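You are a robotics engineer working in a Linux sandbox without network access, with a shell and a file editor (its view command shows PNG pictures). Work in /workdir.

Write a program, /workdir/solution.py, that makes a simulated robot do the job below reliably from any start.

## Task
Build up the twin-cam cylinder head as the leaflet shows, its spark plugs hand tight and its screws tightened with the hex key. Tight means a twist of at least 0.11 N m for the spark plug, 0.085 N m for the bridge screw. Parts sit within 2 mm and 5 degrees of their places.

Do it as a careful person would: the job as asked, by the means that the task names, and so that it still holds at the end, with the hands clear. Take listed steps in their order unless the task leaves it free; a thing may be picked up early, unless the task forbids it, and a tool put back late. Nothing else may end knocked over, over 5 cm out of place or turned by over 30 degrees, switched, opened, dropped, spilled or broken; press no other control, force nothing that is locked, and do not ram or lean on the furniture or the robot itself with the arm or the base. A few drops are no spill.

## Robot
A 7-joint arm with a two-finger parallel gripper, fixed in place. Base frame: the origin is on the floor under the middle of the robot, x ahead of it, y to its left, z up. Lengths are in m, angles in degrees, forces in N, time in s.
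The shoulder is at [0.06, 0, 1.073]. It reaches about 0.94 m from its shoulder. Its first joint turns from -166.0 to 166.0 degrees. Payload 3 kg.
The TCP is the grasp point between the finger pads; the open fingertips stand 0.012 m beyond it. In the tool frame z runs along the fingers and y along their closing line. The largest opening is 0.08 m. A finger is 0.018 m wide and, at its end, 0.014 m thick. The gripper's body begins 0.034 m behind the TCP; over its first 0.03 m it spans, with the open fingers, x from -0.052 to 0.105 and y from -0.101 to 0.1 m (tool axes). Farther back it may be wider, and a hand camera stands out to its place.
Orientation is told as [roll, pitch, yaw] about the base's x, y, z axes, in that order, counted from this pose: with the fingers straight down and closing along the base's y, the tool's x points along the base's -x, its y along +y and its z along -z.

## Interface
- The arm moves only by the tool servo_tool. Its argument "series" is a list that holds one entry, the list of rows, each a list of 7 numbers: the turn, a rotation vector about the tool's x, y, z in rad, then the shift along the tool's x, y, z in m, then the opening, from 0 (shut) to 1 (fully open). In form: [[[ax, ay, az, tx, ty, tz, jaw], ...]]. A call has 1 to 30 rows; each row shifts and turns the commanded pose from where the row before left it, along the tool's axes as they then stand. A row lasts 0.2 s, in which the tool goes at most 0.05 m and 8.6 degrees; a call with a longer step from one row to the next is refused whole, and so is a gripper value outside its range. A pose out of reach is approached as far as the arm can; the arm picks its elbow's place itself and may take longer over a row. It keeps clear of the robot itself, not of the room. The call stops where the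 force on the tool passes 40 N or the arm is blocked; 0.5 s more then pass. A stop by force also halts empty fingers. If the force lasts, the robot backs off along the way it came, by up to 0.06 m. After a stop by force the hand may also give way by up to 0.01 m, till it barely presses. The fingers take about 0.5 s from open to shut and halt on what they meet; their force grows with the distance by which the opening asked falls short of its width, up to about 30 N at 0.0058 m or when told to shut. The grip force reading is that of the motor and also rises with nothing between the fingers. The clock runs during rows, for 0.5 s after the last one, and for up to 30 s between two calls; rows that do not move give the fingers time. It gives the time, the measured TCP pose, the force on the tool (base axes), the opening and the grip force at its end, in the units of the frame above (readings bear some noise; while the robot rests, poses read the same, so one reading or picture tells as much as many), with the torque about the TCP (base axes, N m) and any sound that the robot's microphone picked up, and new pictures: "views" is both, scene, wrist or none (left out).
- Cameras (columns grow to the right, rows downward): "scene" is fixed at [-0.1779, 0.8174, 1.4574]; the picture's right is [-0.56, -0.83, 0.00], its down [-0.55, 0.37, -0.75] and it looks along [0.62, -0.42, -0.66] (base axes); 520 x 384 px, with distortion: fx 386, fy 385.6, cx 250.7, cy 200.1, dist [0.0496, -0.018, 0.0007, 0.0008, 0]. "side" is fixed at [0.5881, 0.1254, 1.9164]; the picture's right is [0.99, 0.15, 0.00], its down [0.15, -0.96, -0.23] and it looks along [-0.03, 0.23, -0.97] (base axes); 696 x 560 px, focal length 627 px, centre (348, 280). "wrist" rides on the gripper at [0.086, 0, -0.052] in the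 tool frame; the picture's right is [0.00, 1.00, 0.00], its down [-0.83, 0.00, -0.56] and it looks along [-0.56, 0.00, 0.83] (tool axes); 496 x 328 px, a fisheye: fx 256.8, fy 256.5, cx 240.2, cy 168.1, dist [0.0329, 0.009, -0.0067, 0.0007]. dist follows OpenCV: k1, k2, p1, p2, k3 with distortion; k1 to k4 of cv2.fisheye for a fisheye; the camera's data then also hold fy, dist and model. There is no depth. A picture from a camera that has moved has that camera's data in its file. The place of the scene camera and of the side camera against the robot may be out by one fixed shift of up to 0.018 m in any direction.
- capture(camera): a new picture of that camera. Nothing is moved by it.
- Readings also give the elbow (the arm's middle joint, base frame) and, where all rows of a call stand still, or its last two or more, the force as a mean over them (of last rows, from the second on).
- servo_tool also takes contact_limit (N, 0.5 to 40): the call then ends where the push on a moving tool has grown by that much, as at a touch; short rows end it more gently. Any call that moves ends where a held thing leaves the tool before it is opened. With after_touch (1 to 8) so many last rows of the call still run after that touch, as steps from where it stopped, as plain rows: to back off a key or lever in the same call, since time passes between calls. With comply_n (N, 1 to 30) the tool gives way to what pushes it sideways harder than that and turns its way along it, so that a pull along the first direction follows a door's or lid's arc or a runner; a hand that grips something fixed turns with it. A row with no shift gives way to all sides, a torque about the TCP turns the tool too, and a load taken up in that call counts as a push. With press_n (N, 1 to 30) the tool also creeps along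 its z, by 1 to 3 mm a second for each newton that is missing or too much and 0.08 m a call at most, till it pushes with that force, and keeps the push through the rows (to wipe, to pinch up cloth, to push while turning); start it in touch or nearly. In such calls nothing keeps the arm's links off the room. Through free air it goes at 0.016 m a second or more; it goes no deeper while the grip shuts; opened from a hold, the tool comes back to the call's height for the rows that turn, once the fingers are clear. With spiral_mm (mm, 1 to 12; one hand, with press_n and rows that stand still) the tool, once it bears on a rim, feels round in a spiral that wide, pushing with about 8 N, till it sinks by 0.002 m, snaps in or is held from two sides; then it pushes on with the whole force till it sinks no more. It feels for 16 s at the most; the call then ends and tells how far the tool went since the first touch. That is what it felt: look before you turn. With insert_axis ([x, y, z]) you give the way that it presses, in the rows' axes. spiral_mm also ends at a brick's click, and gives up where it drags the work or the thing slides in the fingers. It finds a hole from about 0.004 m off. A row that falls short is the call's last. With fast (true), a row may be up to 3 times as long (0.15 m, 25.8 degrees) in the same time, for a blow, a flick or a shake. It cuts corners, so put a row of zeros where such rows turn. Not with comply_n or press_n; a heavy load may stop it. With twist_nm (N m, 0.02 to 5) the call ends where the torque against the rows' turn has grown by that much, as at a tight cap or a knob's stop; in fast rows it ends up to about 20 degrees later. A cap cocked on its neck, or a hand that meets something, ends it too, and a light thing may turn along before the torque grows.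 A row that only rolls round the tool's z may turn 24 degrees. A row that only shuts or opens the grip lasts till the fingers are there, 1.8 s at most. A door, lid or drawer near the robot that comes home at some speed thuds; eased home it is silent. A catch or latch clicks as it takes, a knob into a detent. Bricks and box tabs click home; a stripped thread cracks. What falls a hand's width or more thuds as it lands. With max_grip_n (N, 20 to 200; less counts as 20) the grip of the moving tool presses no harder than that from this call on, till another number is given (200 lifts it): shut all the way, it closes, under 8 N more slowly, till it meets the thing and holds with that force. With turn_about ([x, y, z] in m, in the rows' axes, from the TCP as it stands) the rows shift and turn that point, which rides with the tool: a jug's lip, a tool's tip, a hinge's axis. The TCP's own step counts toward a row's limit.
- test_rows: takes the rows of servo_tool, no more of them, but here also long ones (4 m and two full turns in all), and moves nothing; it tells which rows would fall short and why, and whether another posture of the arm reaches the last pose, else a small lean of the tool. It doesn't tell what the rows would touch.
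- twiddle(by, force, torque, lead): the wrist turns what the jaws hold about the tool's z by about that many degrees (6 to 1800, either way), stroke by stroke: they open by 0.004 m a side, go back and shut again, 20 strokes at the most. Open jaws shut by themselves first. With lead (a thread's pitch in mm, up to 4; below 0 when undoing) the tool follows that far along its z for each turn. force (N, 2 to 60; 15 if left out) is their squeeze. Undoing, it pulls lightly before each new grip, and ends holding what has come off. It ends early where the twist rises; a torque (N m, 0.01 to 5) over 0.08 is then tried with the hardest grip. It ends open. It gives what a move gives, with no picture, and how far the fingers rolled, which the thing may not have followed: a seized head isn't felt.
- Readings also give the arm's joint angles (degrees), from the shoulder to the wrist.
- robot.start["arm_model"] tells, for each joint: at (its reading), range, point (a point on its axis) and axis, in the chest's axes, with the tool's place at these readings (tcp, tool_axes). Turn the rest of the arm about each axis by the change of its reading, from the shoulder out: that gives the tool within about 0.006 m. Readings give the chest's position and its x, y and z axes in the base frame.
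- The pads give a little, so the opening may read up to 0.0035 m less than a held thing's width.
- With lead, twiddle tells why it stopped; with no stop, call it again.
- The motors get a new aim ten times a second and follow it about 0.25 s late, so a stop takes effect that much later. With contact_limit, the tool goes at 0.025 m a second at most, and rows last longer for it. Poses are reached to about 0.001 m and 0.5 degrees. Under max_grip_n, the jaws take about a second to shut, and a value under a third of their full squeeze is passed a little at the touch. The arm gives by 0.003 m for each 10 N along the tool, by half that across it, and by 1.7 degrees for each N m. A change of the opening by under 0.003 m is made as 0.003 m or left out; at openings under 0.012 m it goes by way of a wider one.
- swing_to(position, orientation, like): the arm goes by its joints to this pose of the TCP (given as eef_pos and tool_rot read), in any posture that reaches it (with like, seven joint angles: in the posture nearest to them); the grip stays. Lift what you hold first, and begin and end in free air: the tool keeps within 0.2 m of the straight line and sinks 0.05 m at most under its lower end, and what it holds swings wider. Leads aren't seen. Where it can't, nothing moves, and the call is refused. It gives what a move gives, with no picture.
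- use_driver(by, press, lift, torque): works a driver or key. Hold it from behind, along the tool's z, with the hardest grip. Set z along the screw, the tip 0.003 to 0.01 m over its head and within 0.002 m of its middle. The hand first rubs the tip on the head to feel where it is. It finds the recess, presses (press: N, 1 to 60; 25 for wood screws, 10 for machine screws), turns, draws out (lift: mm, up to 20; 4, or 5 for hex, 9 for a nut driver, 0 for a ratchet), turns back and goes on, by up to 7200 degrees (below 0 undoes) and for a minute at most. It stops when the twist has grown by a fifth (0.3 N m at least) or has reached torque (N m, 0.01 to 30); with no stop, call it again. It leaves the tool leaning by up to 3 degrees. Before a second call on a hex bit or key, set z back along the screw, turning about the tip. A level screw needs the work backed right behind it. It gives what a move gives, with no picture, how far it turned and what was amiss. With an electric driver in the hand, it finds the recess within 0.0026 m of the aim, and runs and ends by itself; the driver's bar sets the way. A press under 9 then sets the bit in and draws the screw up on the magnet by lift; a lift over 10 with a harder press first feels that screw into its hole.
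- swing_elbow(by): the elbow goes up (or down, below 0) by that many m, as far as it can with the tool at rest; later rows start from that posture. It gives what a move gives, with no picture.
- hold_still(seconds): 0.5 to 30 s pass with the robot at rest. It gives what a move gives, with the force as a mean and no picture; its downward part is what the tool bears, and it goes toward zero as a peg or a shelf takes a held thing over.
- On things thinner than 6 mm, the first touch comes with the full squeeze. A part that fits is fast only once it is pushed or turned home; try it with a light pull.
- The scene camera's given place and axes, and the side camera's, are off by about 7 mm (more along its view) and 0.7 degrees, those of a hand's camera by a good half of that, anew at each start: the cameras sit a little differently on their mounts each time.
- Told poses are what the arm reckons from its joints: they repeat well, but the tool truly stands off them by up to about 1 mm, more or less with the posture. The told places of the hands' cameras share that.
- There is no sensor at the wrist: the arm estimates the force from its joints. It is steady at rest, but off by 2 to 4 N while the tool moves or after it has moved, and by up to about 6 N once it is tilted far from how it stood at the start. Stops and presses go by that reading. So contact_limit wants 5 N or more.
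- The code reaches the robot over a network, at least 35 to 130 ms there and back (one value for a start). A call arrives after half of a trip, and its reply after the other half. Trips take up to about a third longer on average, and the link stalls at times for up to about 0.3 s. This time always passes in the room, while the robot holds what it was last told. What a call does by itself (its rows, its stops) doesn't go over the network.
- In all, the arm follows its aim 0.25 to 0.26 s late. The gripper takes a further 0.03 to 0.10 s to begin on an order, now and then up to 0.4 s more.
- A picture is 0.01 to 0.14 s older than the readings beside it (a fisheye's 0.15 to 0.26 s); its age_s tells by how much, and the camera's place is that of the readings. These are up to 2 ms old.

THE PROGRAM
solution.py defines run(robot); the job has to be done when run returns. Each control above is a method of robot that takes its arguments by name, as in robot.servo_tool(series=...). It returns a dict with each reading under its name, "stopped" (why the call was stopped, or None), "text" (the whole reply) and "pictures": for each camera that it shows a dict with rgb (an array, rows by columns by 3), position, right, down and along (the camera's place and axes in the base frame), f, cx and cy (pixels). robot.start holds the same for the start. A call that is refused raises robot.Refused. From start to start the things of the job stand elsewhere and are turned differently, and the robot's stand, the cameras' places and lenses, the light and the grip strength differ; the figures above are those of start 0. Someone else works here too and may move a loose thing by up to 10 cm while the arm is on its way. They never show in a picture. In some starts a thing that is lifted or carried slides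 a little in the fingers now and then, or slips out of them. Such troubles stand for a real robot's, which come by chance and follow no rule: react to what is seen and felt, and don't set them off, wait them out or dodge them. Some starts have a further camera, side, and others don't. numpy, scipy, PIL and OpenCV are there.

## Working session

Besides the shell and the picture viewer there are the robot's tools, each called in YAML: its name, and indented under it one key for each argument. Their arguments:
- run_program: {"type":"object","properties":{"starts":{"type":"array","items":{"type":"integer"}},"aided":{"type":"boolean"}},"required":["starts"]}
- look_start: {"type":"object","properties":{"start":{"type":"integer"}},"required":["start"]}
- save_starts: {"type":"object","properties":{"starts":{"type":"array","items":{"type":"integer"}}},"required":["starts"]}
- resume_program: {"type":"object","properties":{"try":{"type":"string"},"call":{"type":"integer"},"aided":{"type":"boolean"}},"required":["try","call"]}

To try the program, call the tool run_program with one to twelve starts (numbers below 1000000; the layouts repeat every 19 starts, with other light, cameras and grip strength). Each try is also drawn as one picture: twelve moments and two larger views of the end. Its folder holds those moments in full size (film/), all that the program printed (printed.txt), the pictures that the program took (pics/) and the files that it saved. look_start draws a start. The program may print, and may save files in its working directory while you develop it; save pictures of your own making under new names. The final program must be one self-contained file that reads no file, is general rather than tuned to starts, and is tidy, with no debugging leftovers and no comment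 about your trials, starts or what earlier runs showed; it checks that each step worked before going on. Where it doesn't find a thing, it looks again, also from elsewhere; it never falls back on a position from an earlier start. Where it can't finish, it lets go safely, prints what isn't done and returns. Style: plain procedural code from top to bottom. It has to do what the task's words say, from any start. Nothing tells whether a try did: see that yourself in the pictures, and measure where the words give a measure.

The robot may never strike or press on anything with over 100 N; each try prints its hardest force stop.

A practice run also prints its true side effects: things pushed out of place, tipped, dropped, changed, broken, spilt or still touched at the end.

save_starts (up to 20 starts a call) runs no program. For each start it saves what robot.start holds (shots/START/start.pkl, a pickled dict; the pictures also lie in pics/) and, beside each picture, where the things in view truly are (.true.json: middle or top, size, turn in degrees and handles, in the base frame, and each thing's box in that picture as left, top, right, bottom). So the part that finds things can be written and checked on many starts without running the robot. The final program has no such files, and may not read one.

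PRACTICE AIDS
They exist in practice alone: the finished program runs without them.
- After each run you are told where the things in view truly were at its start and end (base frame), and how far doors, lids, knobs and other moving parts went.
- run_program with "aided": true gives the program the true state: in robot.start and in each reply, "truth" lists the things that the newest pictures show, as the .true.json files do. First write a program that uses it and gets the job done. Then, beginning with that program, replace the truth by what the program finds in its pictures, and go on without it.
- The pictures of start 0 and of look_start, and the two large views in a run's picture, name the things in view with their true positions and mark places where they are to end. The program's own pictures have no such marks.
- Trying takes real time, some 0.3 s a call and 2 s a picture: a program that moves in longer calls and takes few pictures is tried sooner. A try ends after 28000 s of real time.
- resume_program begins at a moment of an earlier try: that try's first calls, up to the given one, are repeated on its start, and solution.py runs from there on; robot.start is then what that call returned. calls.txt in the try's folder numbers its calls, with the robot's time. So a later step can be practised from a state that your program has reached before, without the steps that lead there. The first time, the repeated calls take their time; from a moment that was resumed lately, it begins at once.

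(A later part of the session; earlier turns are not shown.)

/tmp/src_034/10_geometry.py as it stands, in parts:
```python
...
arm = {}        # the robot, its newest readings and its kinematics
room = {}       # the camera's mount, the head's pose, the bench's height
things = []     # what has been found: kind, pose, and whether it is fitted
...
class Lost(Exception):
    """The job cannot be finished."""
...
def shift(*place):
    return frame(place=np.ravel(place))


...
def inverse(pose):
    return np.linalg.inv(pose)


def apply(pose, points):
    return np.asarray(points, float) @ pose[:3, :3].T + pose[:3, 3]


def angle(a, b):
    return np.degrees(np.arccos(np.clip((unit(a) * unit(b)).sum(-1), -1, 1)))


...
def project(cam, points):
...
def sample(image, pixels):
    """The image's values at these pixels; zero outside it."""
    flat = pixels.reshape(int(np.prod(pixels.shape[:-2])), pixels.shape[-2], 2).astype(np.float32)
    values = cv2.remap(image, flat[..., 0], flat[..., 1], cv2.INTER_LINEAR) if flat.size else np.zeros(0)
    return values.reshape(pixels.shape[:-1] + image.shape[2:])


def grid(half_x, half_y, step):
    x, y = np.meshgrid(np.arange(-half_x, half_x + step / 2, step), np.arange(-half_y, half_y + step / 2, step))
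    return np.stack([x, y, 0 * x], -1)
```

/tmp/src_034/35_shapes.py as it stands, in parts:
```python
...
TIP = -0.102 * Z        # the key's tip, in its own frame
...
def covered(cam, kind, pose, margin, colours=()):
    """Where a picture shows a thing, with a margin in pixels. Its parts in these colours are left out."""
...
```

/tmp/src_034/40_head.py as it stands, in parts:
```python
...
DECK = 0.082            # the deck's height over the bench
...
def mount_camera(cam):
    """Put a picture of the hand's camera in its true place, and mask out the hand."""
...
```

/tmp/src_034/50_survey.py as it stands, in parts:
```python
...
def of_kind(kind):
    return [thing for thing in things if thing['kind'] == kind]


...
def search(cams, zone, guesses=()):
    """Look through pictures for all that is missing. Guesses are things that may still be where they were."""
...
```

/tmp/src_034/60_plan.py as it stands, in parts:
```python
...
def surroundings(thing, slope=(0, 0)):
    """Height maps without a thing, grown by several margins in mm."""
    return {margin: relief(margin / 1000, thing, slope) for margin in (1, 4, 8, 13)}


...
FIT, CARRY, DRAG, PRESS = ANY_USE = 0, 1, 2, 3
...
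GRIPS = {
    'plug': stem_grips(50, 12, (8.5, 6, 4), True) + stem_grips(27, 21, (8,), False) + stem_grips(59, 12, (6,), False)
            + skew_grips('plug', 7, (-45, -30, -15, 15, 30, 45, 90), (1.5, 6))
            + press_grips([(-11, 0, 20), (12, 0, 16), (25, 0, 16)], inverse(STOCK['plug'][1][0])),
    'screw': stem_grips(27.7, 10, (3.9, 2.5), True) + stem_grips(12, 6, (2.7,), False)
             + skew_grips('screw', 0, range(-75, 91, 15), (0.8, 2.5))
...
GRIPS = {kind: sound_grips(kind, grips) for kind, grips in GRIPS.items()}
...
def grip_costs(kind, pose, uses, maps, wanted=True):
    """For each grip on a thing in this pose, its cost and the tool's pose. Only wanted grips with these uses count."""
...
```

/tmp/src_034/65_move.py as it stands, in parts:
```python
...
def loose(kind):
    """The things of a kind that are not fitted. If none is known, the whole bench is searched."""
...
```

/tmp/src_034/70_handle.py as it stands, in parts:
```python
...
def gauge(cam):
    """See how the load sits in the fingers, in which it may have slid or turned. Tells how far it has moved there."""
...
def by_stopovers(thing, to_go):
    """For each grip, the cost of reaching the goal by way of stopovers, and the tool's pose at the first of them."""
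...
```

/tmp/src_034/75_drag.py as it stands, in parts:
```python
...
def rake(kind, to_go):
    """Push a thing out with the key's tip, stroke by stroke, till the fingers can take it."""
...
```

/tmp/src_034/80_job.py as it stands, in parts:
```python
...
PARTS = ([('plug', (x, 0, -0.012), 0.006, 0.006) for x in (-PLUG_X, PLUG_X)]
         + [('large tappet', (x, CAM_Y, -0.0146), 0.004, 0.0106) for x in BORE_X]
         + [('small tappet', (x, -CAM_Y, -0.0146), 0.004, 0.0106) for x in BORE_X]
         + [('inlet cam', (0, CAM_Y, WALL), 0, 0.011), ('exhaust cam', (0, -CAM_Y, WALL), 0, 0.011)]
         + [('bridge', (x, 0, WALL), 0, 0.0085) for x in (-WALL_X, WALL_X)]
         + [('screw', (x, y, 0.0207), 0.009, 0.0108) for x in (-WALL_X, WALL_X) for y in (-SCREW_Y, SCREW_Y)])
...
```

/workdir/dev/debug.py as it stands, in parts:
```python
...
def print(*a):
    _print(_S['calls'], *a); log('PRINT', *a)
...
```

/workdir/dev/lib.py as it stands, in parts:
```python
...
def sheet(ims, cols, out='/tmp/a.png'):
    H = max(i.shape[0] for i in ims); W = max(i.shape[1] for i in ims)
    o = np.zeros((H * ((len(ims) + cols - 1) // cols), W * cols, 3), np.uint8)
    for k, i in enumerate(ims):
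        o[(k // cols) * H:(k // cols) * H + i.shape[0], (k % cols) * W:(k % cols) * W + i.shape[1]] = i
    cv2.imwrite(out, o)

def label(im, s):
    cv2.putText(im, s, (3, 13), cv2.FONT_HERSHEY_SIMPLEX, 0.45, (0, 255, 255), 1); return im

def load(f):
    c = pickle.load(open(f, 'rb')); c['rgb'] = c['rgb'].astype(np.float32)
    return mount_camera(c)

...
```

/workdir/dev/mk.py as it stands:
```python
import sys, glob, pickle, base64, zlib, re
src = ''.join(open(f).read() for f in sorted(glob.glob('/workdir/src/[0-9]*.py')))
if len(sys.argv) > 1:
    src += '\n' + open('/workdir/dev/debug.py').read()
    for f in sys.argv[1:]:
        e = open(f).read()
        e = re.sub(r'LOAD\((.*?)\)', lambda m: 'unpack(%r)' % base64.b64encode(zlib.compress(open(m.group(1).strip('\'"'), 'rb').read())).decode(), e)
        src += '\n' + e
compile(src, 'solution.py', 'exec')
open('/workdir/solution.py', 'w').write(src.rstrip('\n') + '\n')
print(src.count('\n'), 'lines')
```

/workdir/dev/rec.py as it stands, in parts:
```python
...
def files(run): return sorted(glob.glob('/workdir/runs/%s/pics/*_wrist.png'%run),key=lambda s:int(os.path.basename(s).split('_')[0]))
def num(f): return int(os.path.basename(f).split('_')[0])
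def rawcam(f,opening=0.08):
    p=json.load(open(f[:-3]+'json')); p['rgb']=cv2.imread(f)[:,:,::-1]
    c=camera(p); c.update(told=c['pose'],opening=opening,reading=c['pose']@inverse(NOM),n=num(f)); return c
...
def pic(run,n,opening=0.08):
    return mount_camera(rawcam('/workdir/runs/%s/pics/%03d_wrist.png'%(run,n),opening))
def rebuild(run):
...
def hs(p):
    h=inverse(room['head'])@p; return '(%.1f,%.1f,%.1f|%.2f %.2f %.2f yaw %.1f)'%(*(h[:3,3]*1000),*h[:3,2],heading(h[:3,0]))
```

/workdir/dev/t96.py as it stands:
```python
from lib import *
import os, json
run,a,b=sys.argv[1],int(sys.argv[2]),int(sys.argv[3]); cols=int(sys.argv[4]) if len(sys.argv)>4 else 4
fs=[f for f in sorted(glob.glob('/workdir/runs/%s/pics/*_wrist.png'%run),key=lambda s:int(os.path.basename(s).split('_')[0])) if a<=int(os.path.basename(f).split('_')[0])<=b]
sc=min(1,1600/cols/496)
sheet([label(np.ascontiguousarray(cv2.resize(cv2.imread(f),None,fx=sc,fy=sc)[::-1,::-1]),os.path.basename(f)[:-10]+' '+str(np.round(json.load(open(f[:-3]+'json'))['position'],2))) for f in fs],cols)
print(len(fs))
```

View /tmp/a.png

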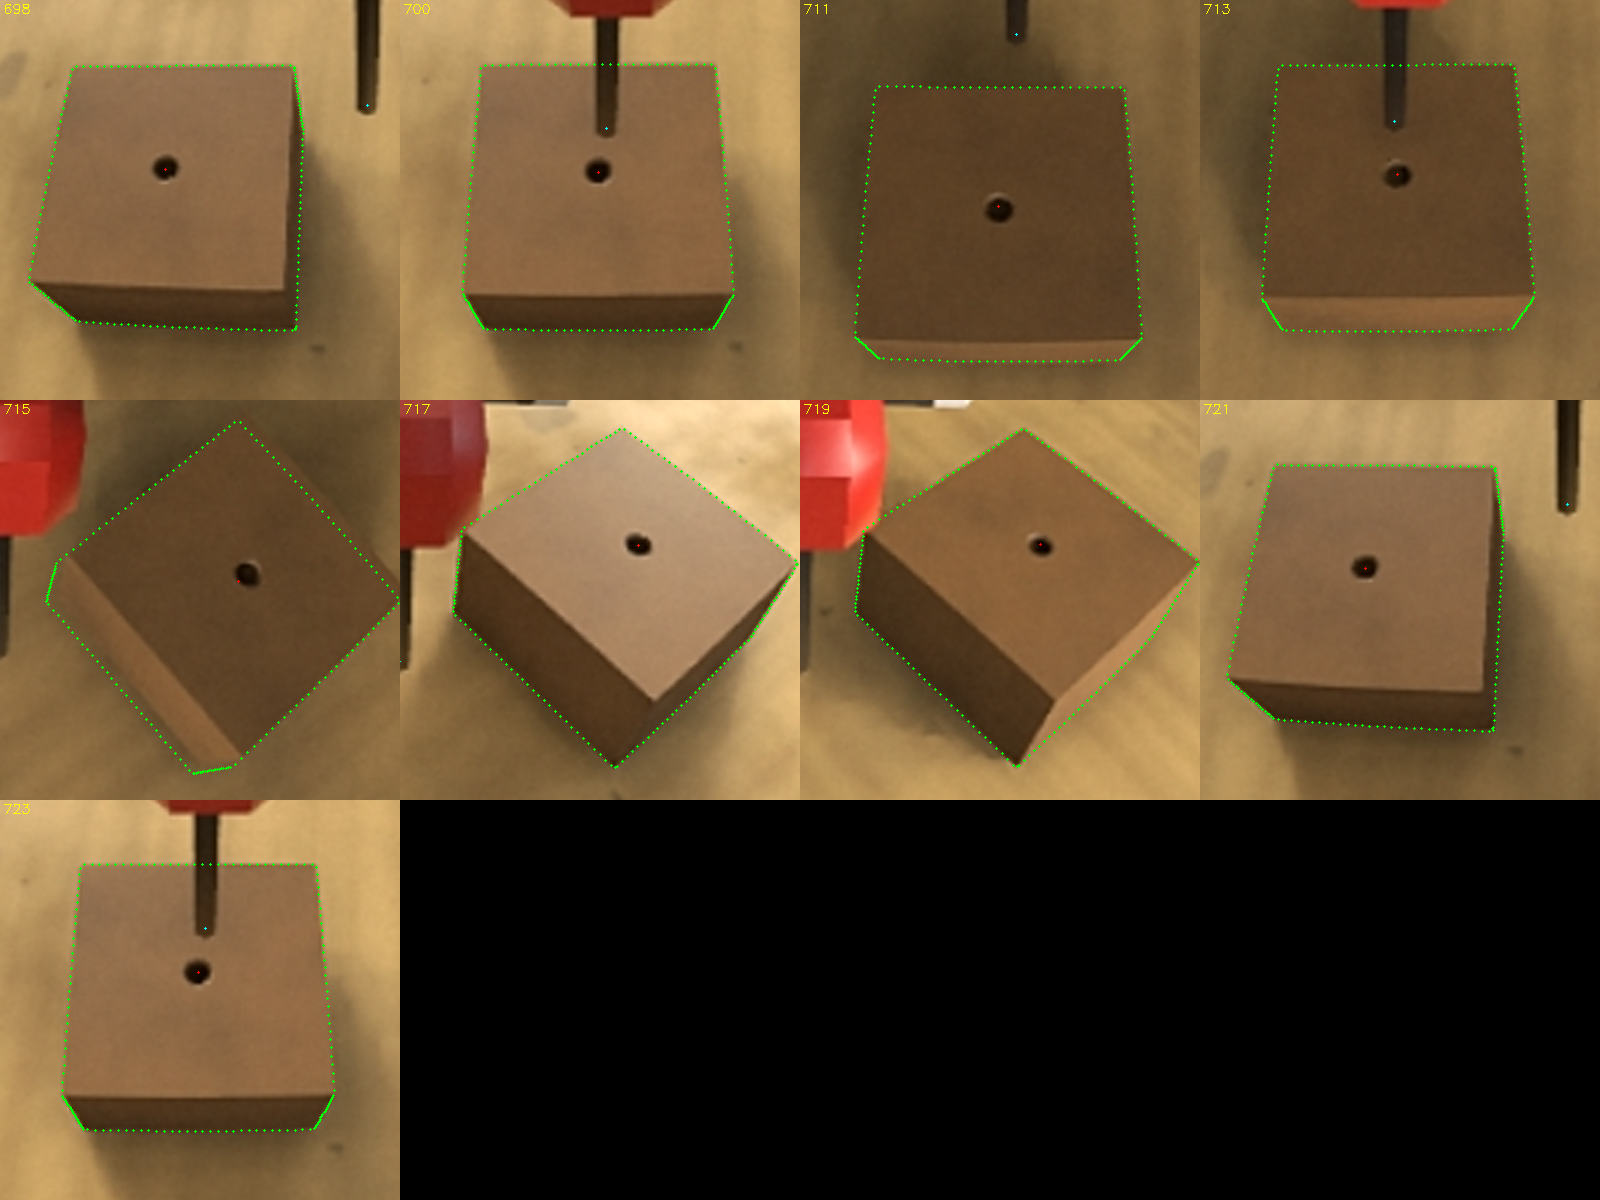

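```bash
cd /workdir/dev; python3 t96.py 034_start208 888 931 5; cp /tmp/a.png /tmp/b.png; ls ../runs/034_start209/pics | grep png | sort -n | awk -F_ '$1>500{printf "%s ",$1}'
```

```text
20
502 505 507 514 523 525 532 534 543 546 549 551 558 565 567 569 576 578 580 586 588 590 597 599 601 607 609 611 619 621 623 630 632 634 641 643 645 652 654 656 663 665 668 675 677 679 685 687 689 697 699 701 707 709 711 718 720 723 725 727 733 735 738 740 747 754 756 758 765 767 769 776 778 780 787 789 791 798 800 802 809 811 813 821 823 825 832 834 836 843 845 847 855 857 859 866 868 870 877 879 881 888 890 892 900 902 904 911 913 915 917 919 932 934 936 938 940 942 944 946 949 951 953 964 966 968 971 979 981 987 989 991 993 1000 1006 1008 1010 1017 1019 1021 1033 1035 1037 1044 1046 1048 1054 1056 1058 1068 1070 1072 1079 1081 1083 1089 1091 1093 1100 1102 1104 1112 1114 1116 1123 1125 1127 1133 1135 1137 1144 1146 1148 1155 1157 1159 1167 1169 1171 1173 1175 1183 1185 1188 1190 1197 1204 1206 1208 1215 1218 1220 1228 1230 1238 1240 1243 1245 1252 1259 1261 1263 1270 1272 1274 1284 1286 1288 1294 1296 1298 1305 1307 1309 1316 1318 1320 1327 1329 1331 1338 1340 1342 1349 1351 1353 1359 1361 1363 1370 1372 1374 1384 1386 1388 1395 1397 1399 1406 1409 1411 1417 1419 1421 1423 1425 1434 1436 1439 1442 1454 1456 1459 1461 1468 1473 1475 1482 1494 1506 1516 1527 1529 1538 1540 1542 1544 1551 1553 1562 1564 1567 1569 1571 1573 1575 1577 1579 1582 1585 
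```

View /tmp/b.png

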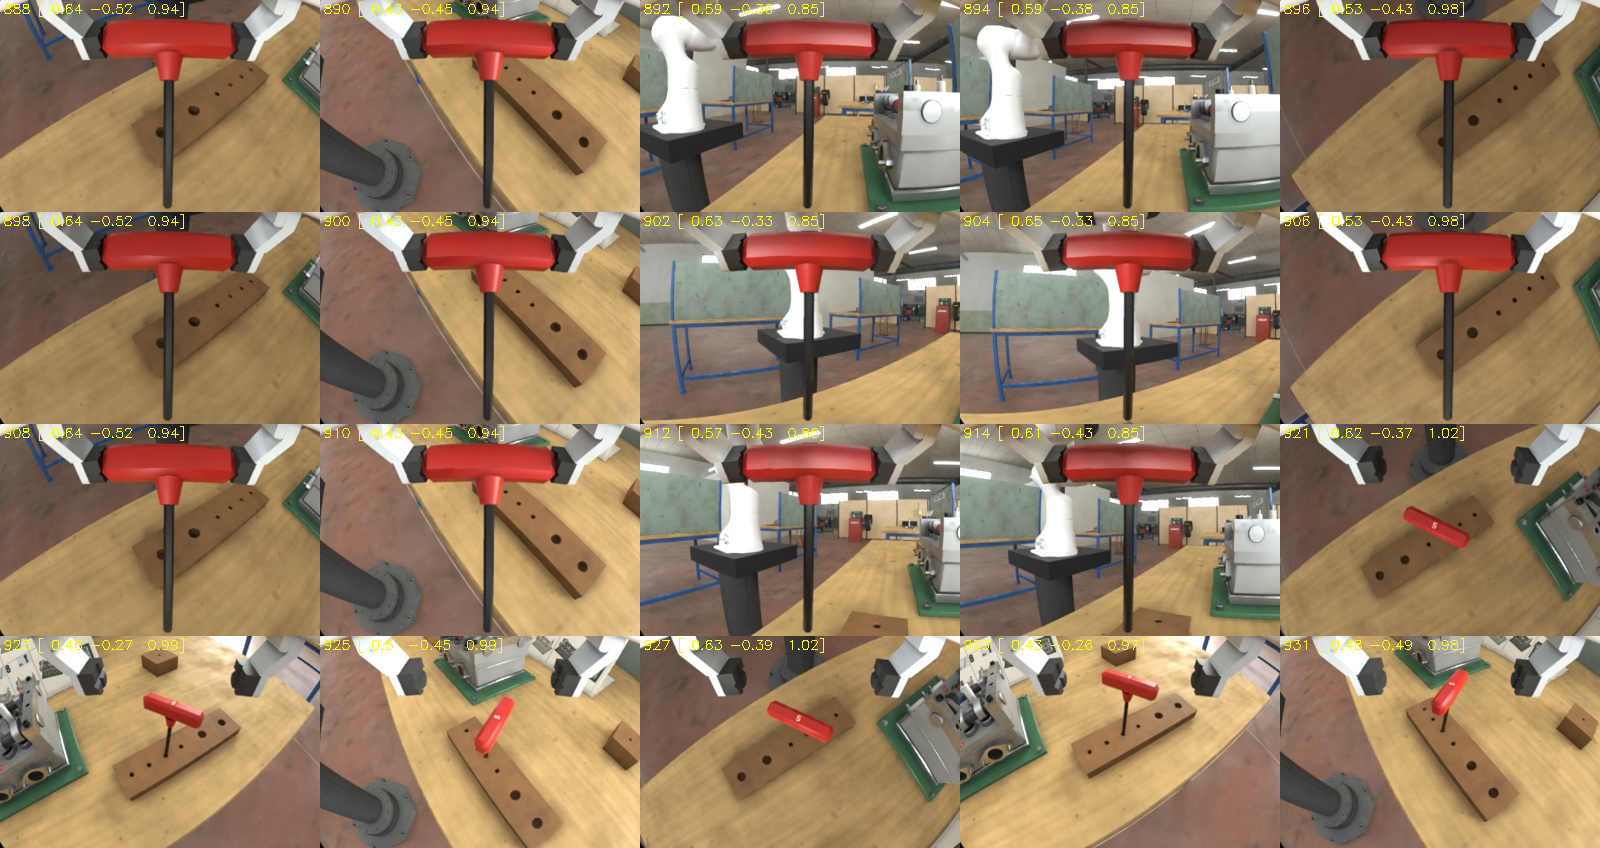

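```bash
cd /workdir/dev; cat > t98.py <<'E'
from rec import *
run=sys.argv[1]; rebuild(run); a,b=int(sys.argv[2]),int(sys.argv[3]); cx,cy,hx,hy=map(float,sys.argv[4:8])
for t in things:
    if t['kind'] in('screw','leaflet','stand'): print(t['kind'],hs(t['pose']))
fs=[f for f in files(run) if a<=num(f)<=b]
groups=[[fs[0]]]
for f in fs[1:]:
    if num(f)-num(groups[-1][-1])<=3: groups[-1].append(f)
    else: groups.append([f])
ims=[]
for g in groups:
    best=None
    for f in g:
        cam=mount_camera(rawcam(f,0.016)); c=apply(room['head'],(cx,cy,-DECK))
        eye=apply(inverse(room['head']),cam['pose'][:3,3])
        sc=eye[1]-abs(eye[0]-cx)*0.3-10*(angle(c-cam['pose'][:3,3],cam['pose'][:3,2])>50)
        if best is None or sc>best[0]: best=sc,cam
    cam=best[1]
    pts=apply(room['head'],grid(hx,hy,0.001)+[cx,cy,-DECK+0.004])
    im=np.uint8(sample(cam['rgb'],project(cam,pts)).clip(0,255))[::-1,:,::-1].copy()
    ims.append(label(im,str(cam['n'])))
sheet(ims,int(1600/(2000*hx+1))); print(len(ims))
E
export OMP_NUM_THREADS=1 OPENBLAS_NUM_THREADS=1; time python3 t98.py 034_start209 530 1430 0.12 0.12 0.09 0.06
```

```text
match 0.7062166 True
18 missing ['plug']
leaflet (48.8,218.6,-82.0|0.00 -0.00 1.00 yaw 0.4)
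screw (264.2,-208.6,-79.2|-0.99 -0.03 0.10 yaw -178.3)
screw (39.5,-200.6,-79.3|-0.31 -0.94 0.10 yaw -108.2)
screw (87.9,128.8,-79.3|0.93 -0.34 0.10 yaw -20.2)
screw (100.5,-117.1,-79.4|0.80 -0.59 0.10 yaw -36.5)
stand (353.9,38.8,-81.8|-0.00 -0.00 1.00 yaw -9.4)
77
real	1m10.656s
user	1m8.421s
sys	0m0.818s
```

View /tmp/a.png

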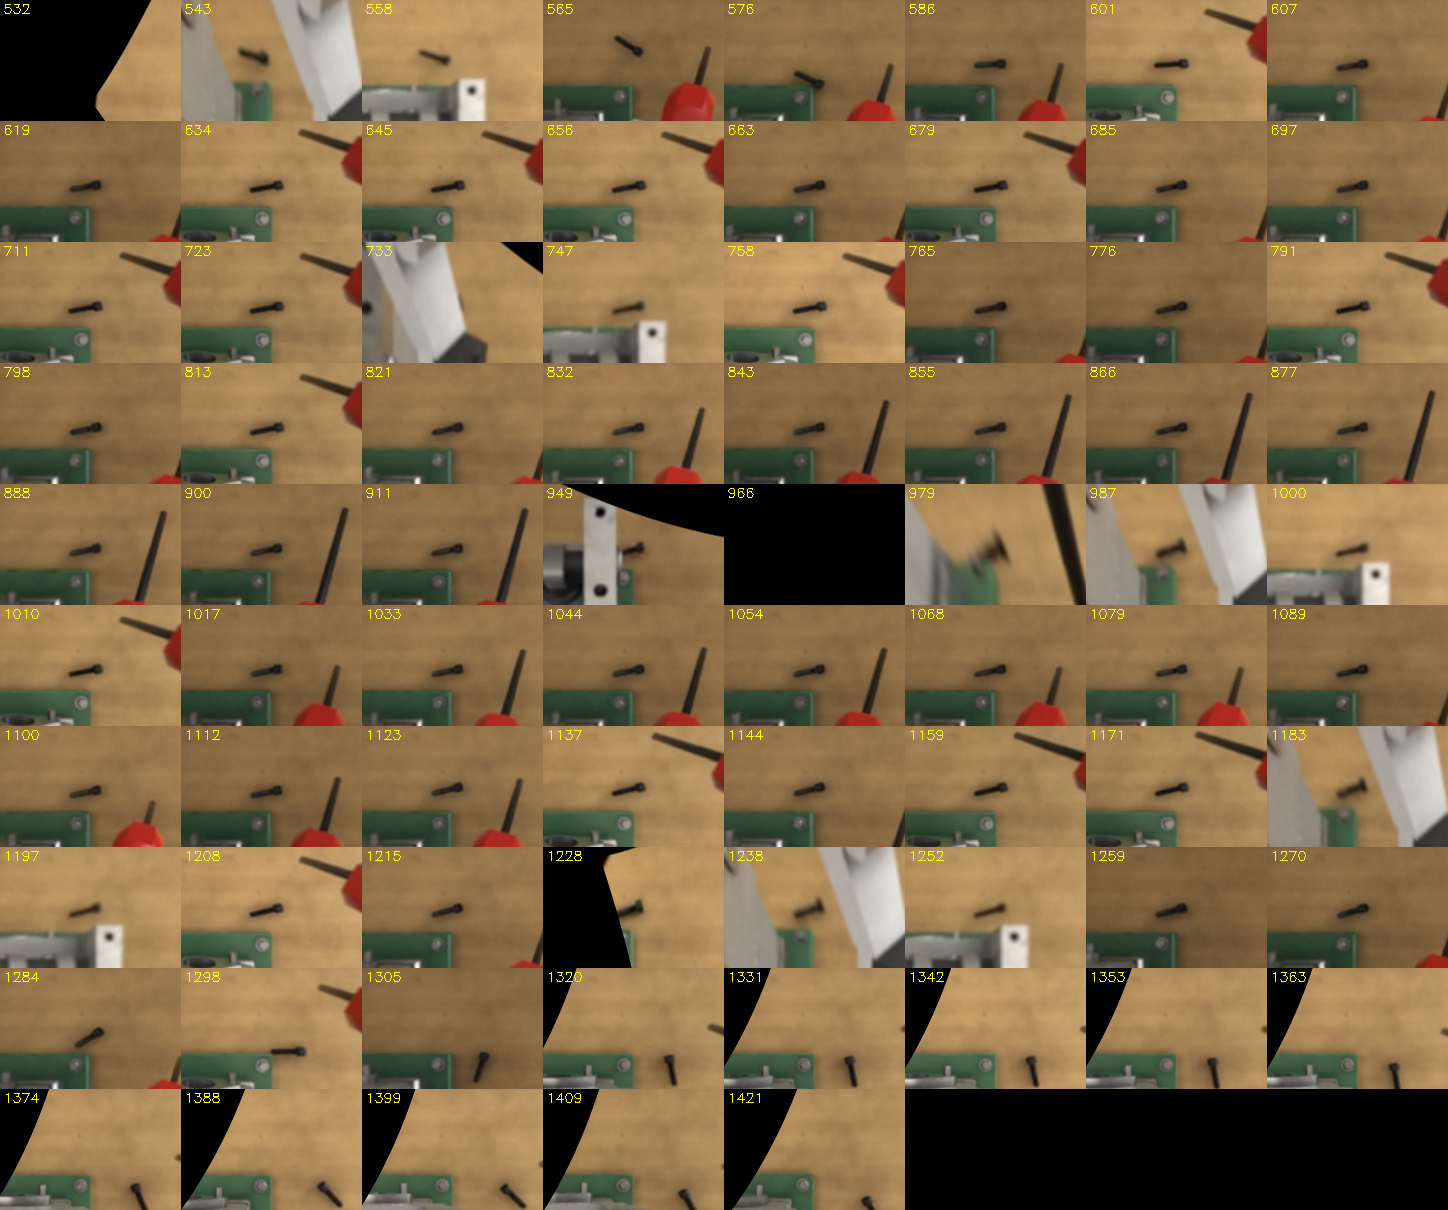

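```bash
cd /workdir; cat dev/lg; grep -n 'rake\|plan_stroke' runs/032_start95/log.txt | cut -c1-200 | head -40; sed -n 580,625p runs/034_start209/calls.txt | awk '{printf "%s:%.1f ", $1,$2-p; p=$2}'
```

```text
#!/bin/bash
# lg run from to [grep -v pattern]
awk -v a=$2 -v b=$3 '$1>=a && $1<=b' /workdir/runs/$1*/log.txt | grep -v "CHECKP\|fetch\|approach -> True\|search -> None missing \[\]\|set_down\|\* servo_tool.*stopped in row [0-9]*: \(the \)\?force${4:+\\|$4}" | sed 's/joints allow[^|]*| //; s/  */ /g; s/-\?0\.00\([ >]\)/0\1/g; s/1\.00\([ >]\)/1\1/g; s/\[0\. 0\. 1\.\]//; s/ F \[[^]]*\]//' | cut -c1-${W:-170}
574: 489  1338      rake screw ..
575: 489  1338        plan_stroke -> {gain=0.04754 thing=screw<87.8 128.5 -79.3|0.93 -0.35 0.10> tools=[<51.9 108.7 19.1|0.29 0.18 -0.94> <89.9 108.5 19.1|0.29 0.18 -0.94>] step=<-128.5 -753.4 -820.5|
600: 522  1436        plan_stroke -> {gain=0.0467 thing=screw<87.8 128.5 -79.3|0.93 -0.35 0.10> tools=[<52.3 108.5 16.6|0.30 0.18 -0.94> <90.3 108.3 16.6|0.30 0.18 -0.94>] step=<-128.5 -753.4 -820.5|0
610: 533  1474        plan_stroke -> {gain=0.1036 thing=screw<98.6 143.7 -79.5|0.93 -0.35 0.10> tools=[<133.7 93.2 -3.0|-0.35 0.58 -0.74> <154.5 56.7 -3.0|-0.35 0.58 -0.74>] step=<-140.5 -784.3 -820.5
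620: 545  1522        plan_stroke -> {gain=0.05812 thing=screw<102.4 111.9 -79.4|0.95 -0.29 0.10> tools=[<134.3 44.7 -2.8|-0.32 0.59 -0.74> <163.8 61.5 -2.8|-0.32 0.59 -0.74>] step=<-132.8 -746.3 -820
630: 556  1561        plan_stroke -> {gain=0.1052 thing=screw<111.3 131.2 -79.5|0.98 -0.18 0.10> tools=[<133.0 95.1 9.4|-0.26 0.43 -0.86> <168.1 59.6 9.4|-0.26 0.43 -0.86>] step=<-130.4 -784.4 -820.5|
640: 567  1603        plan_stroke -> {gain=0.1734 thing=screw<122.6 91.4 -79.4|0.99 -0.00 0.10> tools=[<125.5 83.8 21.0|0.05 0.16 -0.99> <145.3 49.1 21.0|0.05 0.16 -0.99>] step=<-136.1 -789.4 -820.5|0
651: 577  1643        plan_stroke -> {gain=0.1483 thing=screw<124.7 80.0 -79.5|0.97 0.23 0.10> tools=[<148.6 62.0 16.8|-0.16 0.29 -0.94> <168.5 27.2 16.8|-0.16 0.29 -0.94>] step=<-135.7 -788.9 -820.5|
661: 587  1687        plan_stroke -> {gain=0.07872 thing=screw<153.0 43.1 -79.4|0.48 0.87 0.10> tools=[<159.8 45.6 21.0|-0.07 0.15 -0.99> <192.6 26.5 21.0|-0.07 0.15 -0.99>] step=<-122.9 -776.7 -820.5
580:1679.2 581:0.9 582:4.1 583:0.9 584:6.1 585:1.0 586:17.0 587:3.0 588:1.1 589:0.9 590:6.2 591:1.0 592:3.9 593:1.0 594:6.1 595:1.0 596:19.1 597:2.7 598:3.1 599:1.7 600:0.7 601:2.2 602:1.0 603:3.9 604:1.0 605:6.1 606:1.0 607:16.3 608:3.0 609:1.0 610:1.3 611:1.0 612:6.2 613:0.9 614:3.9 615:1.0 616:6.2 617:0.9 618:19.4 619:2.7 620:3.0 621:1.3 622:0.8 623:2.2 624:0.9 625:4.0 
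```

```bash
cd /workdir; awk '{d=$2-p; p=$2; if ($1>440 && $1<580) printf "%s:%.1f ", $1,d}' runs/034_start209/calls.txt; cat dev/r.py; cd dev; python3 t96.py 034_start209 490 590 5; W=200 ./lg 032_start95 489 560 'refit\|forget\|best_pick\|look_round\|recover'
```

```text
441:1.8 442:21.4 443:1.0 444:0.9 445:1.6 446:0.8 447:3.4 448:1.3 449:1.0 450:6.8 451:1.1 452:3.0 453:1.2 454:1.1 455:4.1 456:1.7 457:6.1 458:1.0 459:6.7 460:2.6 461:1.0 462:3.5 463:1.0 464:1.7 465:0.7 466:3.4 467:1.3 468:1.0 469:5.7 470:1.0 471:1.4 472:1.1 473:1.2 474:1.1 475:2.4 476:1.4 477:1.1 478:1.8 479:28.8 480:0.9 481:1.3 482:0.7 483:3.4 484:1.4 485:1.1 486:3.5 487:1.0 488:1.8 489:1.0 490:1.4 491:1.4 492:1.3 493:1.2 494:2.4 495:1.3 496:1.2 497:3.4 498:1.0 499:6.1 500:1.0 501:6.7 502:2.6 503:1.0 504:5.7 505:1.0 506:1.6 507:0.8 508:3.3 509:1.4 510:1.2 511:4.5 512:1.0 513:13.3 514:3.0 515:3.0 516:4.3 517:0.9 518:2.2 519:1.1 520:3.9 521:1.0 522:3.9 523:1.0 524:10.0 525:3.0 526:4.9 527:1.5 528:7.0 529:1.0 530:3.9 531:1.0 532:4.1 533:0.9 534:20.8 535:3.0 536:2.9 537:0.9 538:6.3 539:1.0 540:4.0 541:1.0 542:4.1 543:1.0 544:14.4 545:3.0 546:1.3 547:0.9 548:2.0 549:1.0 550:3.9 551:0.9 552:6.2 553:0.9 554:16.6 555:3.1 556:2.0 557:0.9 558:6.2 559:1.0 560:3.9 561:1.0 562:6.1 563:0.9 564:18.4 565:2.6 566:3.2 567:1.5 568:0.7 569:2.2 570:1.0 571:4.0 572:1.0 573:6.1 574:1.0 575:19.5 576:2.5 577:3.0 578:1.7 579:0.8 CP = LOAD('/workdir/runs/032_start98/cp_650.pkl')
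CP[0]['failed'] = []
def tighten_screw(*a): return True
check_camshafts = lambda: None
23
 489 1338 sits -> True 
 489 1338 install screw <88.0 64.0 20.7|0 0 1> 0.009 0.0108
 489 1338 plan_drag -> {cost=inf} 
 489 1338 rake screw ..
 489 1338 plan_stroke -> {gain=0.04754 thing=screw<87.8 128.5 -79.3|0.93 -0.35 0.10> tools=[<51.9 108.7 19.1|0.29 0.18 -0.94> <89.9 108.5 19.1|0.29 0.18 -0.94>] step=<-128.5 -753.4 -820.5|0 0 1>} 
 489 1338 approach key<353.8 37.9 29.9|0.01 0 1> <353.6 36.4 32.5|0.07 0.50 -0.87> 0.08 
 494 1373 lower -> -0.0004666 <352.5 35.1 32.2|0.06 0.50 -0.86> off [-1.4 0.1 -0.5]
 495 1375 grasp -> None grip(use 1 w 74) n16 open 74.0
 496 1376 stow <238.5 -145.9 32.0|0.48 0.13 -0.87>
 496 1376 insert <238.5 -145.9 32.0|0.48 0.13 -0.87> 0.011 block<274.8 -145.6 -81.6|0 0 1>
 498 1381 gauge -> 0.0006073 cam498 held-nominal [-0.1 -0.2 -0.8]
 504 1390 lower -> 0.000108 <238.2 -145.5 31.5|0.47 0.14 -0.87> off [0.2 0.1 0.1]
 513 1414 approach key<236.5 -145.6 28.6|-0.02 -0.01 1> <236.4 -145.6 31.6|0.02 0.01 -1> 0.0235 
 518 1427 lower -> -0.001144 <236.2 -146.3 30.5|0.02 0 -1> off [-0.1 0.1 -1.1]
 519 1429 grasp -> None grip(use 0 w 16) n0 open 17.0
 522 1436 gauge -> 0.000639 cam522 held-nominal [ 0.7 0. -2.4]
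 522 1436 plan_stroke -> {gain=0.0467 thing=screw<87.8 128.5 -79.3|0.93 -0.35 0.10> tools=[<52.3 108.5 16.6|0.30 0.18 -0.94> <90.3 108.3 16.6|0.30 0.18 -0.94>] step=<-128.5 -753.4 -820.5|0 0 1>} 
 525 1456 lower -> 9.487e-05 <52.8 109.0 16.7|0.30 0.18 -0.94> off [ 0.7 -0. 0.1]
 527 1461 find_again screw<112.1 134.4 -79.3|0.93 -0.35 0.10>
 533 1474 FOUND screw<98.6 143.7 -79.5|0.93 -0.35 0.10> TRUE-me [1.6 0.5 1.3] tilt 84 me 84.0
 533 1474 plan_stroke -> {gain=0.1036 thing=screw<98.6 143.7 -79.5|0.93 -0.35 0.10> tools=[<133.7 93.2 -3.0|-0.35 0.58 -0.74> <154.5 56.7 -3.0|-0.35 0.58 -0.74>] step=<-140.5 -784.3 -820.5|0 0 1>} 
 536 1494 lower -> -0.001066 <133.6 92.9 -4.0|-0.35 0.58 -0.74> off [-0.2 -0.2 -1.1]
 538 1500 find_again screw<110.9 118.7 -79.5|0.93 -0.35 0.10>
 545 1522 FOUND screw<102.4 111.9 -79.4|0.95 -0.29 0.10> TRUE-me [0.9 1. 1.3] tilt 84 me 84.0
 545 1522 plan_stroke -> {gain=0.05812 thing=screw<102.4 111.9 -79.4|0.95 -0.29 0.10> tools=[<134.3 44.7 -2.8|-0.32 0.59 -0.74> <163.8 61.5 -2.8|-0.32 0.59 -0.74>] step=<-132.8 -746.3 -820.5|0 0 1>} 
 548 1544 lower -> -0.0009717 <134.3 43.9 -3.8|-0.32 0.59 -0.74> off [-0.6 -0.6 -1. ]
 550 1550 find_again screw<122.4 124.8 -79.4|0.95 -0.29 0.10>
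 556 1561 FOUND screw<111.3 131.2 -79.5|0.98 -0.18 0.10> TRUE-me [0.9 0.6 1.4] tilt 84 me 84.0
 556 1561 plan_stroke -> {gain=0.1052 thing=screw<111.3 131.2 -79.5|0.98 -0.18 0.10> tools=[<133.0 95.1 9.4|-0.26 0.43 -0.86> <168.1 59.6 9.4|-0.26 0.43 -0.86>] step=<-130.4 -784.4 -820.5|0 0 1>} 
 558 1577 lower -> 0.0006578 <132.7 95.0 10.1|-0.25 0.43 -0.87> off [-0.3 0. 0.7]
 560 1584 find_again screw<133.7 106.0 -79.5|0.98 -0.18 0.10>
```

View /tmp/a.png

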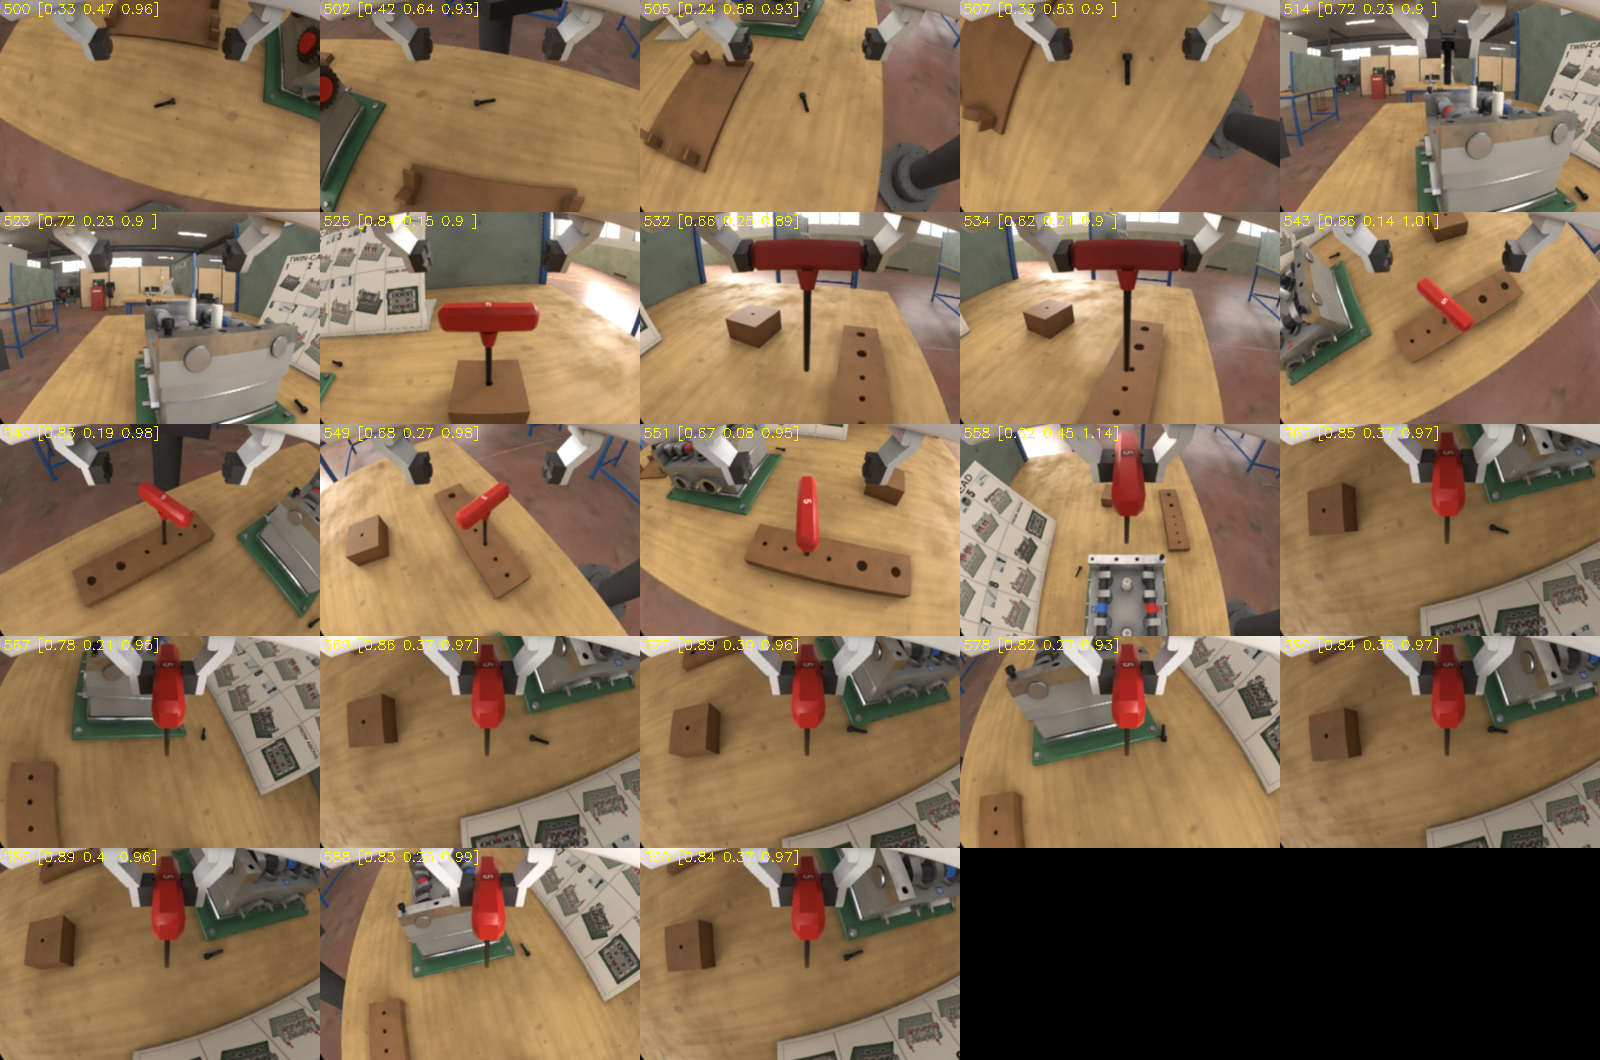

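```bash
cd /workdir/dev; cat > t99.py <<'E'
from rec import *
run='034_start209'; rebuild(run)
keep=[t for t in things if t['kind'] in('head','stand','block','leaflet','rack','key')]
things[:]=keep
for kind,spot,_,_ in PARTS[:-1]: things.append(dict(kind=kind,pose=room['head']@shift(spot),fitted=True,tight=kind=='plug'))
key=of_kind('key')[0]
cam=pic(run,558,0.017)
best=None
arm.update(load=key,grip=GRIPS['key'][0],number=0,held=inverse(GRIPS['key'][0]['pose']),width=0.017,jaw=0.0,opening=0.017)
print(gauge(cam),(apply(arm['held'],TIP)*1000).round(1))
cams=[pic(run,n,0.017) for n in (586,588,590)]
for c in cams: c['clear'][covered(c,'key',c['tool']@arm['held'],4)]=0
search(cams,dict(pose=shift(apply(room['head'],(0.11,0.12,-DECK))),half=(0.1,0.1)))
print([hs(t['pose']) for t in of_kind('screw')])
memo = {id(t): {k: v for k, v in t.items() if k != 'mapped'} for t in things}
a={k:v for k,v in arm.items() if k!='robot'}; a['load']=memo[id(key)]
pickle.dump((a,dict(room),list(memo.values()),543),open('/tmp/cp209.pkl','wb'))
h0=arm['held']
for n in [586,597,607,619,630,641,652,663,675,685,697,707,718,765,776,787,798,809,821,832,843,855,866,877,888,900,911]:
    cam=pic(run,n,0.017); gauge(cam); print(n,(apply(arm['held'],TIP)*1000).round(1),(arm['held'][:3,3]*1000).round(1),end=' | ')
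E
export OMP_NUM_THREADS=1 OPENBLAS_NUM_THREADS=1; python3 t99.py; python3 - <<'E'
import pickle,numpy as np
a=pickle.load(open('/workdir/runs/032_start95/cp_53.pkl','rb'))[0]
print(a['model'], a['chest'])
E
```

```text
0.0006164266564282678 [ -0.9   0.4 104.1]
['(-88.0,-64.0,20.7|0.00 0.00 1.00 yaw 0.0)', '(-88.0,64.0,20.7|0.00 0.00 1.00 yaw 0.0)', '(88.0,-64.0,20.7|0.00 0.00 1.00 yaw 0.0)', '(99.3,114.7,-79.4|0.99 0.07 0.10 yaw 4.2)']
586 [ -0.5   0.2 103.6] [ 1.  -0.   1.6] | 597 [ -0.4   0.1 103.8] [ 0.9 -0.   1.8] | 607 [ -0.4   0.1 103.6] [1.  0.  1.6] | 619 [ -0.2   0.2 103.7] [1.1 0.  1.7] | 630 [ -0.    0.1 103.5] [ 1.1 -0.   1.5] | 641 [ -0.2   0.2 103.7] [0.9 0.  1.8] | 652 [ -0.1   0.1 103.6] [1.  0.  1.6] | 663 [  0.1   0.1 103.5] [1.1 0.  1.5] | 675 [  0.    0.1 103.2] [ 1.1 -0.   1.3] | 685 [ -0.    0.1 103.6] [0.8 0.  1.6] | 697 [  0.2   0.1 103.2] [1.1 0.  1.2] | 707 [  0.1   0.1 103.5] [0.9 0.  1.5] | 718 [  0.2   0.1 103.3] [1.  0.  1.3] | 765 [  0.2   0.1 103.9] [1.1 0.  1.9] | 776 [  0.4   0.1 103.7] [1.2 0.  1.7] | 787 [  0.4   0.1 103.9] [ 1.1 -0.   1.9] | 798 [  0.5   0.1 103.5] [ 1.3 -0.   1.5] | 809 [  0.5   0.1 103.6] [ 1.2 -0.   1.6] | 821 [  0.4   0.1 103.9] [1.  0.  1.9] | 832 [ 14.1   0.  102.5] [ 1.  -0.1  1.3] | 843 [ 21.8   0.1 101.2] [ 0.8 -0.1  1.4] | 855 [26.7  0.1 99.6] [ 0.8 -0.2  0.9] | 866 [29.3  0.1 98.9] [ 0.5 -0.2  1. ] | 877 [30.7  0.  98.3] [ 0.6 -0.2  0.8] | 888 [30.9  0.2 98.3] [ 0.6 -0.1  0.9] | 900 [33.8  0.1 97.2] [ 0.6 -0.1  0.7] | 911 [32.5 -0.5 97.5] [ 0.7 -0.3  0.6] | {'at': [76.45, -32.31, 5.68, 148.88, 3.34, 63.46, 79.55], 'range': [[-164.0, 164.0], [-99.0, 99.0], [-164.0, 164.0], [6.0, 174.0], [-164.0, 164.0], [-33.0, 179.0], [-209.0, 119.0]], 'point': [[0.06, 0.0, 0.0], [0.06, 0.0, 0.0], [0.0204, -0.1642, 0.2671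], [0.0287, -0.0948, 0.311], [0.0917, 0.2801, 0.2123], [0.0917, 0.2801, 0.2123], [0.1074, 0.3664, 0.1051]], 'axis': [[0.0, 0.0, 1.0], [-0.9722, 0.2343, 0.0], [-0.1252, -0.5196, 0.8452], [-0.987, 0.1519, -0.0529], [0.1594, 0.8794, -0.4487], [-0.984, 0.178, -0.0007], [0.0004, -0.0022, -1.0]], 'slides': [False, False, False, False, False, False, False], 'tcp': [0.1075, 0.3662, 0.0051], 'tool_axes': [[-1.0, -0.0035, -0.0003], [-0.0035, 1.0, -0.0022], [0.0004, -0.0022, -1.0]]} [2.0000e-04 1.0000e-04 1.0729e+00]
```

```bash
cd /workdir; cat > dev/r.py <<'E'
CP = LOAD('/tmp/cp209.pkl')
_ps = plan_stroke
_n = [0]
def plan_stroke(*a):
    _n[0] += 1
    if _n[0] > 8: raise Lost('enough')
    return _ps(*a)
def build():
    arm['chest'] = np.array(arm['robot'].start['chest position'])
    th = loose('screw')[0]
    to_go, ends = grip_costs('screw', room['head'] @ shift(PARTS[-1][1]) @ shift(0, 0, 0.009), (FIT,), surroundings(None))
    via, stops = by_stopovers(th, to_go)
    rake('screw', np.minimum(via, to_go) - to_go.min())
return_key = check_camshafts = wind_up = lambda: None
E
python3 dev/mk.py dev/r.py
```

```text
2485 lines
```

resume_program:
  try: "034_start209"
  call: 543
  aided: true

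```text
start 209: the program ran to its end; ended at 1851 s after 83 calls; force stops 0; side effects: ch key is still touched; picture: runs/035_start209/film.png
truly, at the start (base frame, m): large tappet middle [0.404, 0.539, 0.752], turned -155.0 degrees; large tappet middle [0.351, 0.584, 0.752], turned -72.0 degrees; large tappet middle [0.488, 0.376, 0.752], turned 19.0 degrees; large tappet middle [0.26, 0.65, 0.752], turned 178.0 degrees; small tappet middle [0.36, 0.445, 0.752], turned -87.0 degrees; small tappet middle [0.471, 0.293, 0.752], turned -98.0 degrees; small tappet middle [0.419, 0.474, 0.752], turned 132.0 degrees; small tappet middle [0.214, 0.744, 0.752], turned -170.0 degrees; inlet camshaft middle [0.407, 0.655, 0.776], turned -39.0 degrees; exhaust camshaft middle [0.462, 0.714, 0.776], turned -39.0 degrees; bearing bridge middle [0.791, 0.272, 0.749], turned 74.0 degrees; bearing bridge middle [0.925, 0.089, 0.749], turned -130.0 degrees; spark plug middle [0.543, 0.181, 0.75], turned 136.0 degrees; spark plug middle [0.739, 0.202, 0.75], turned -145.0 degrees; bridge screw middle [0.803, 0.447, 0.744], turned 114.0 degrees; bridge screw middle [0.672, 0.107, 0.744], turned 27.0 degrees
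truly, at the end (base frame, m): large tappet middle [0.716, 0.42, 0.819], turned 149.0 degrees; large tappet middle [0.657, 0.48, 0.819], turned -176.0 degrees; large tappet middle [0.691, 0.445, 0.819], turned -55.0 degrees; large tappet middle [0.632, 0.504, 0.819], turned -97.0 degrees; small tappet middle [0.655, 0.359, 0.819], turned 108.0 degrees; small tappet middle [0.571, 0.443, 0.819], turned -81.0 degrees; small tappet middle [0.63, 0.384, 0.819], turned 37.0 degrees; small tappet middle [0.596, 0.419, 0.819], turned -86.0 degrees; inlet camshaft middle [0.665, 0.471, 0.844], turned -45.0 degrees; exhaust camshaft middle [0.607, 0.407, 0.844], turned -45.0 degrees; bearing bridge middle [0.581, 0.494, 0.854], turned -45.0 degrees; bearing bridge middle [0.706, 0.37, 0.854], turned 135.0 degrees; spark plug middle [0.614, 0.461, 0.848], turned 170.0 degrees; spark plug middle [0.673, 0.402, 0.848], turned -139.0 degrees; bridge screw middle [0.805, 0.431, 0.744], turned 78.0 degrees; bridge screw middle [0.536, 0.449, 0.859], turned -78.0 degrees
626 Stopped: enough
626 Not done: screw, 1 not fitted and 3 not known to be tight
626 Not done: the key is not known to be back in its stand
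626 end t=1851 cpu=118
```

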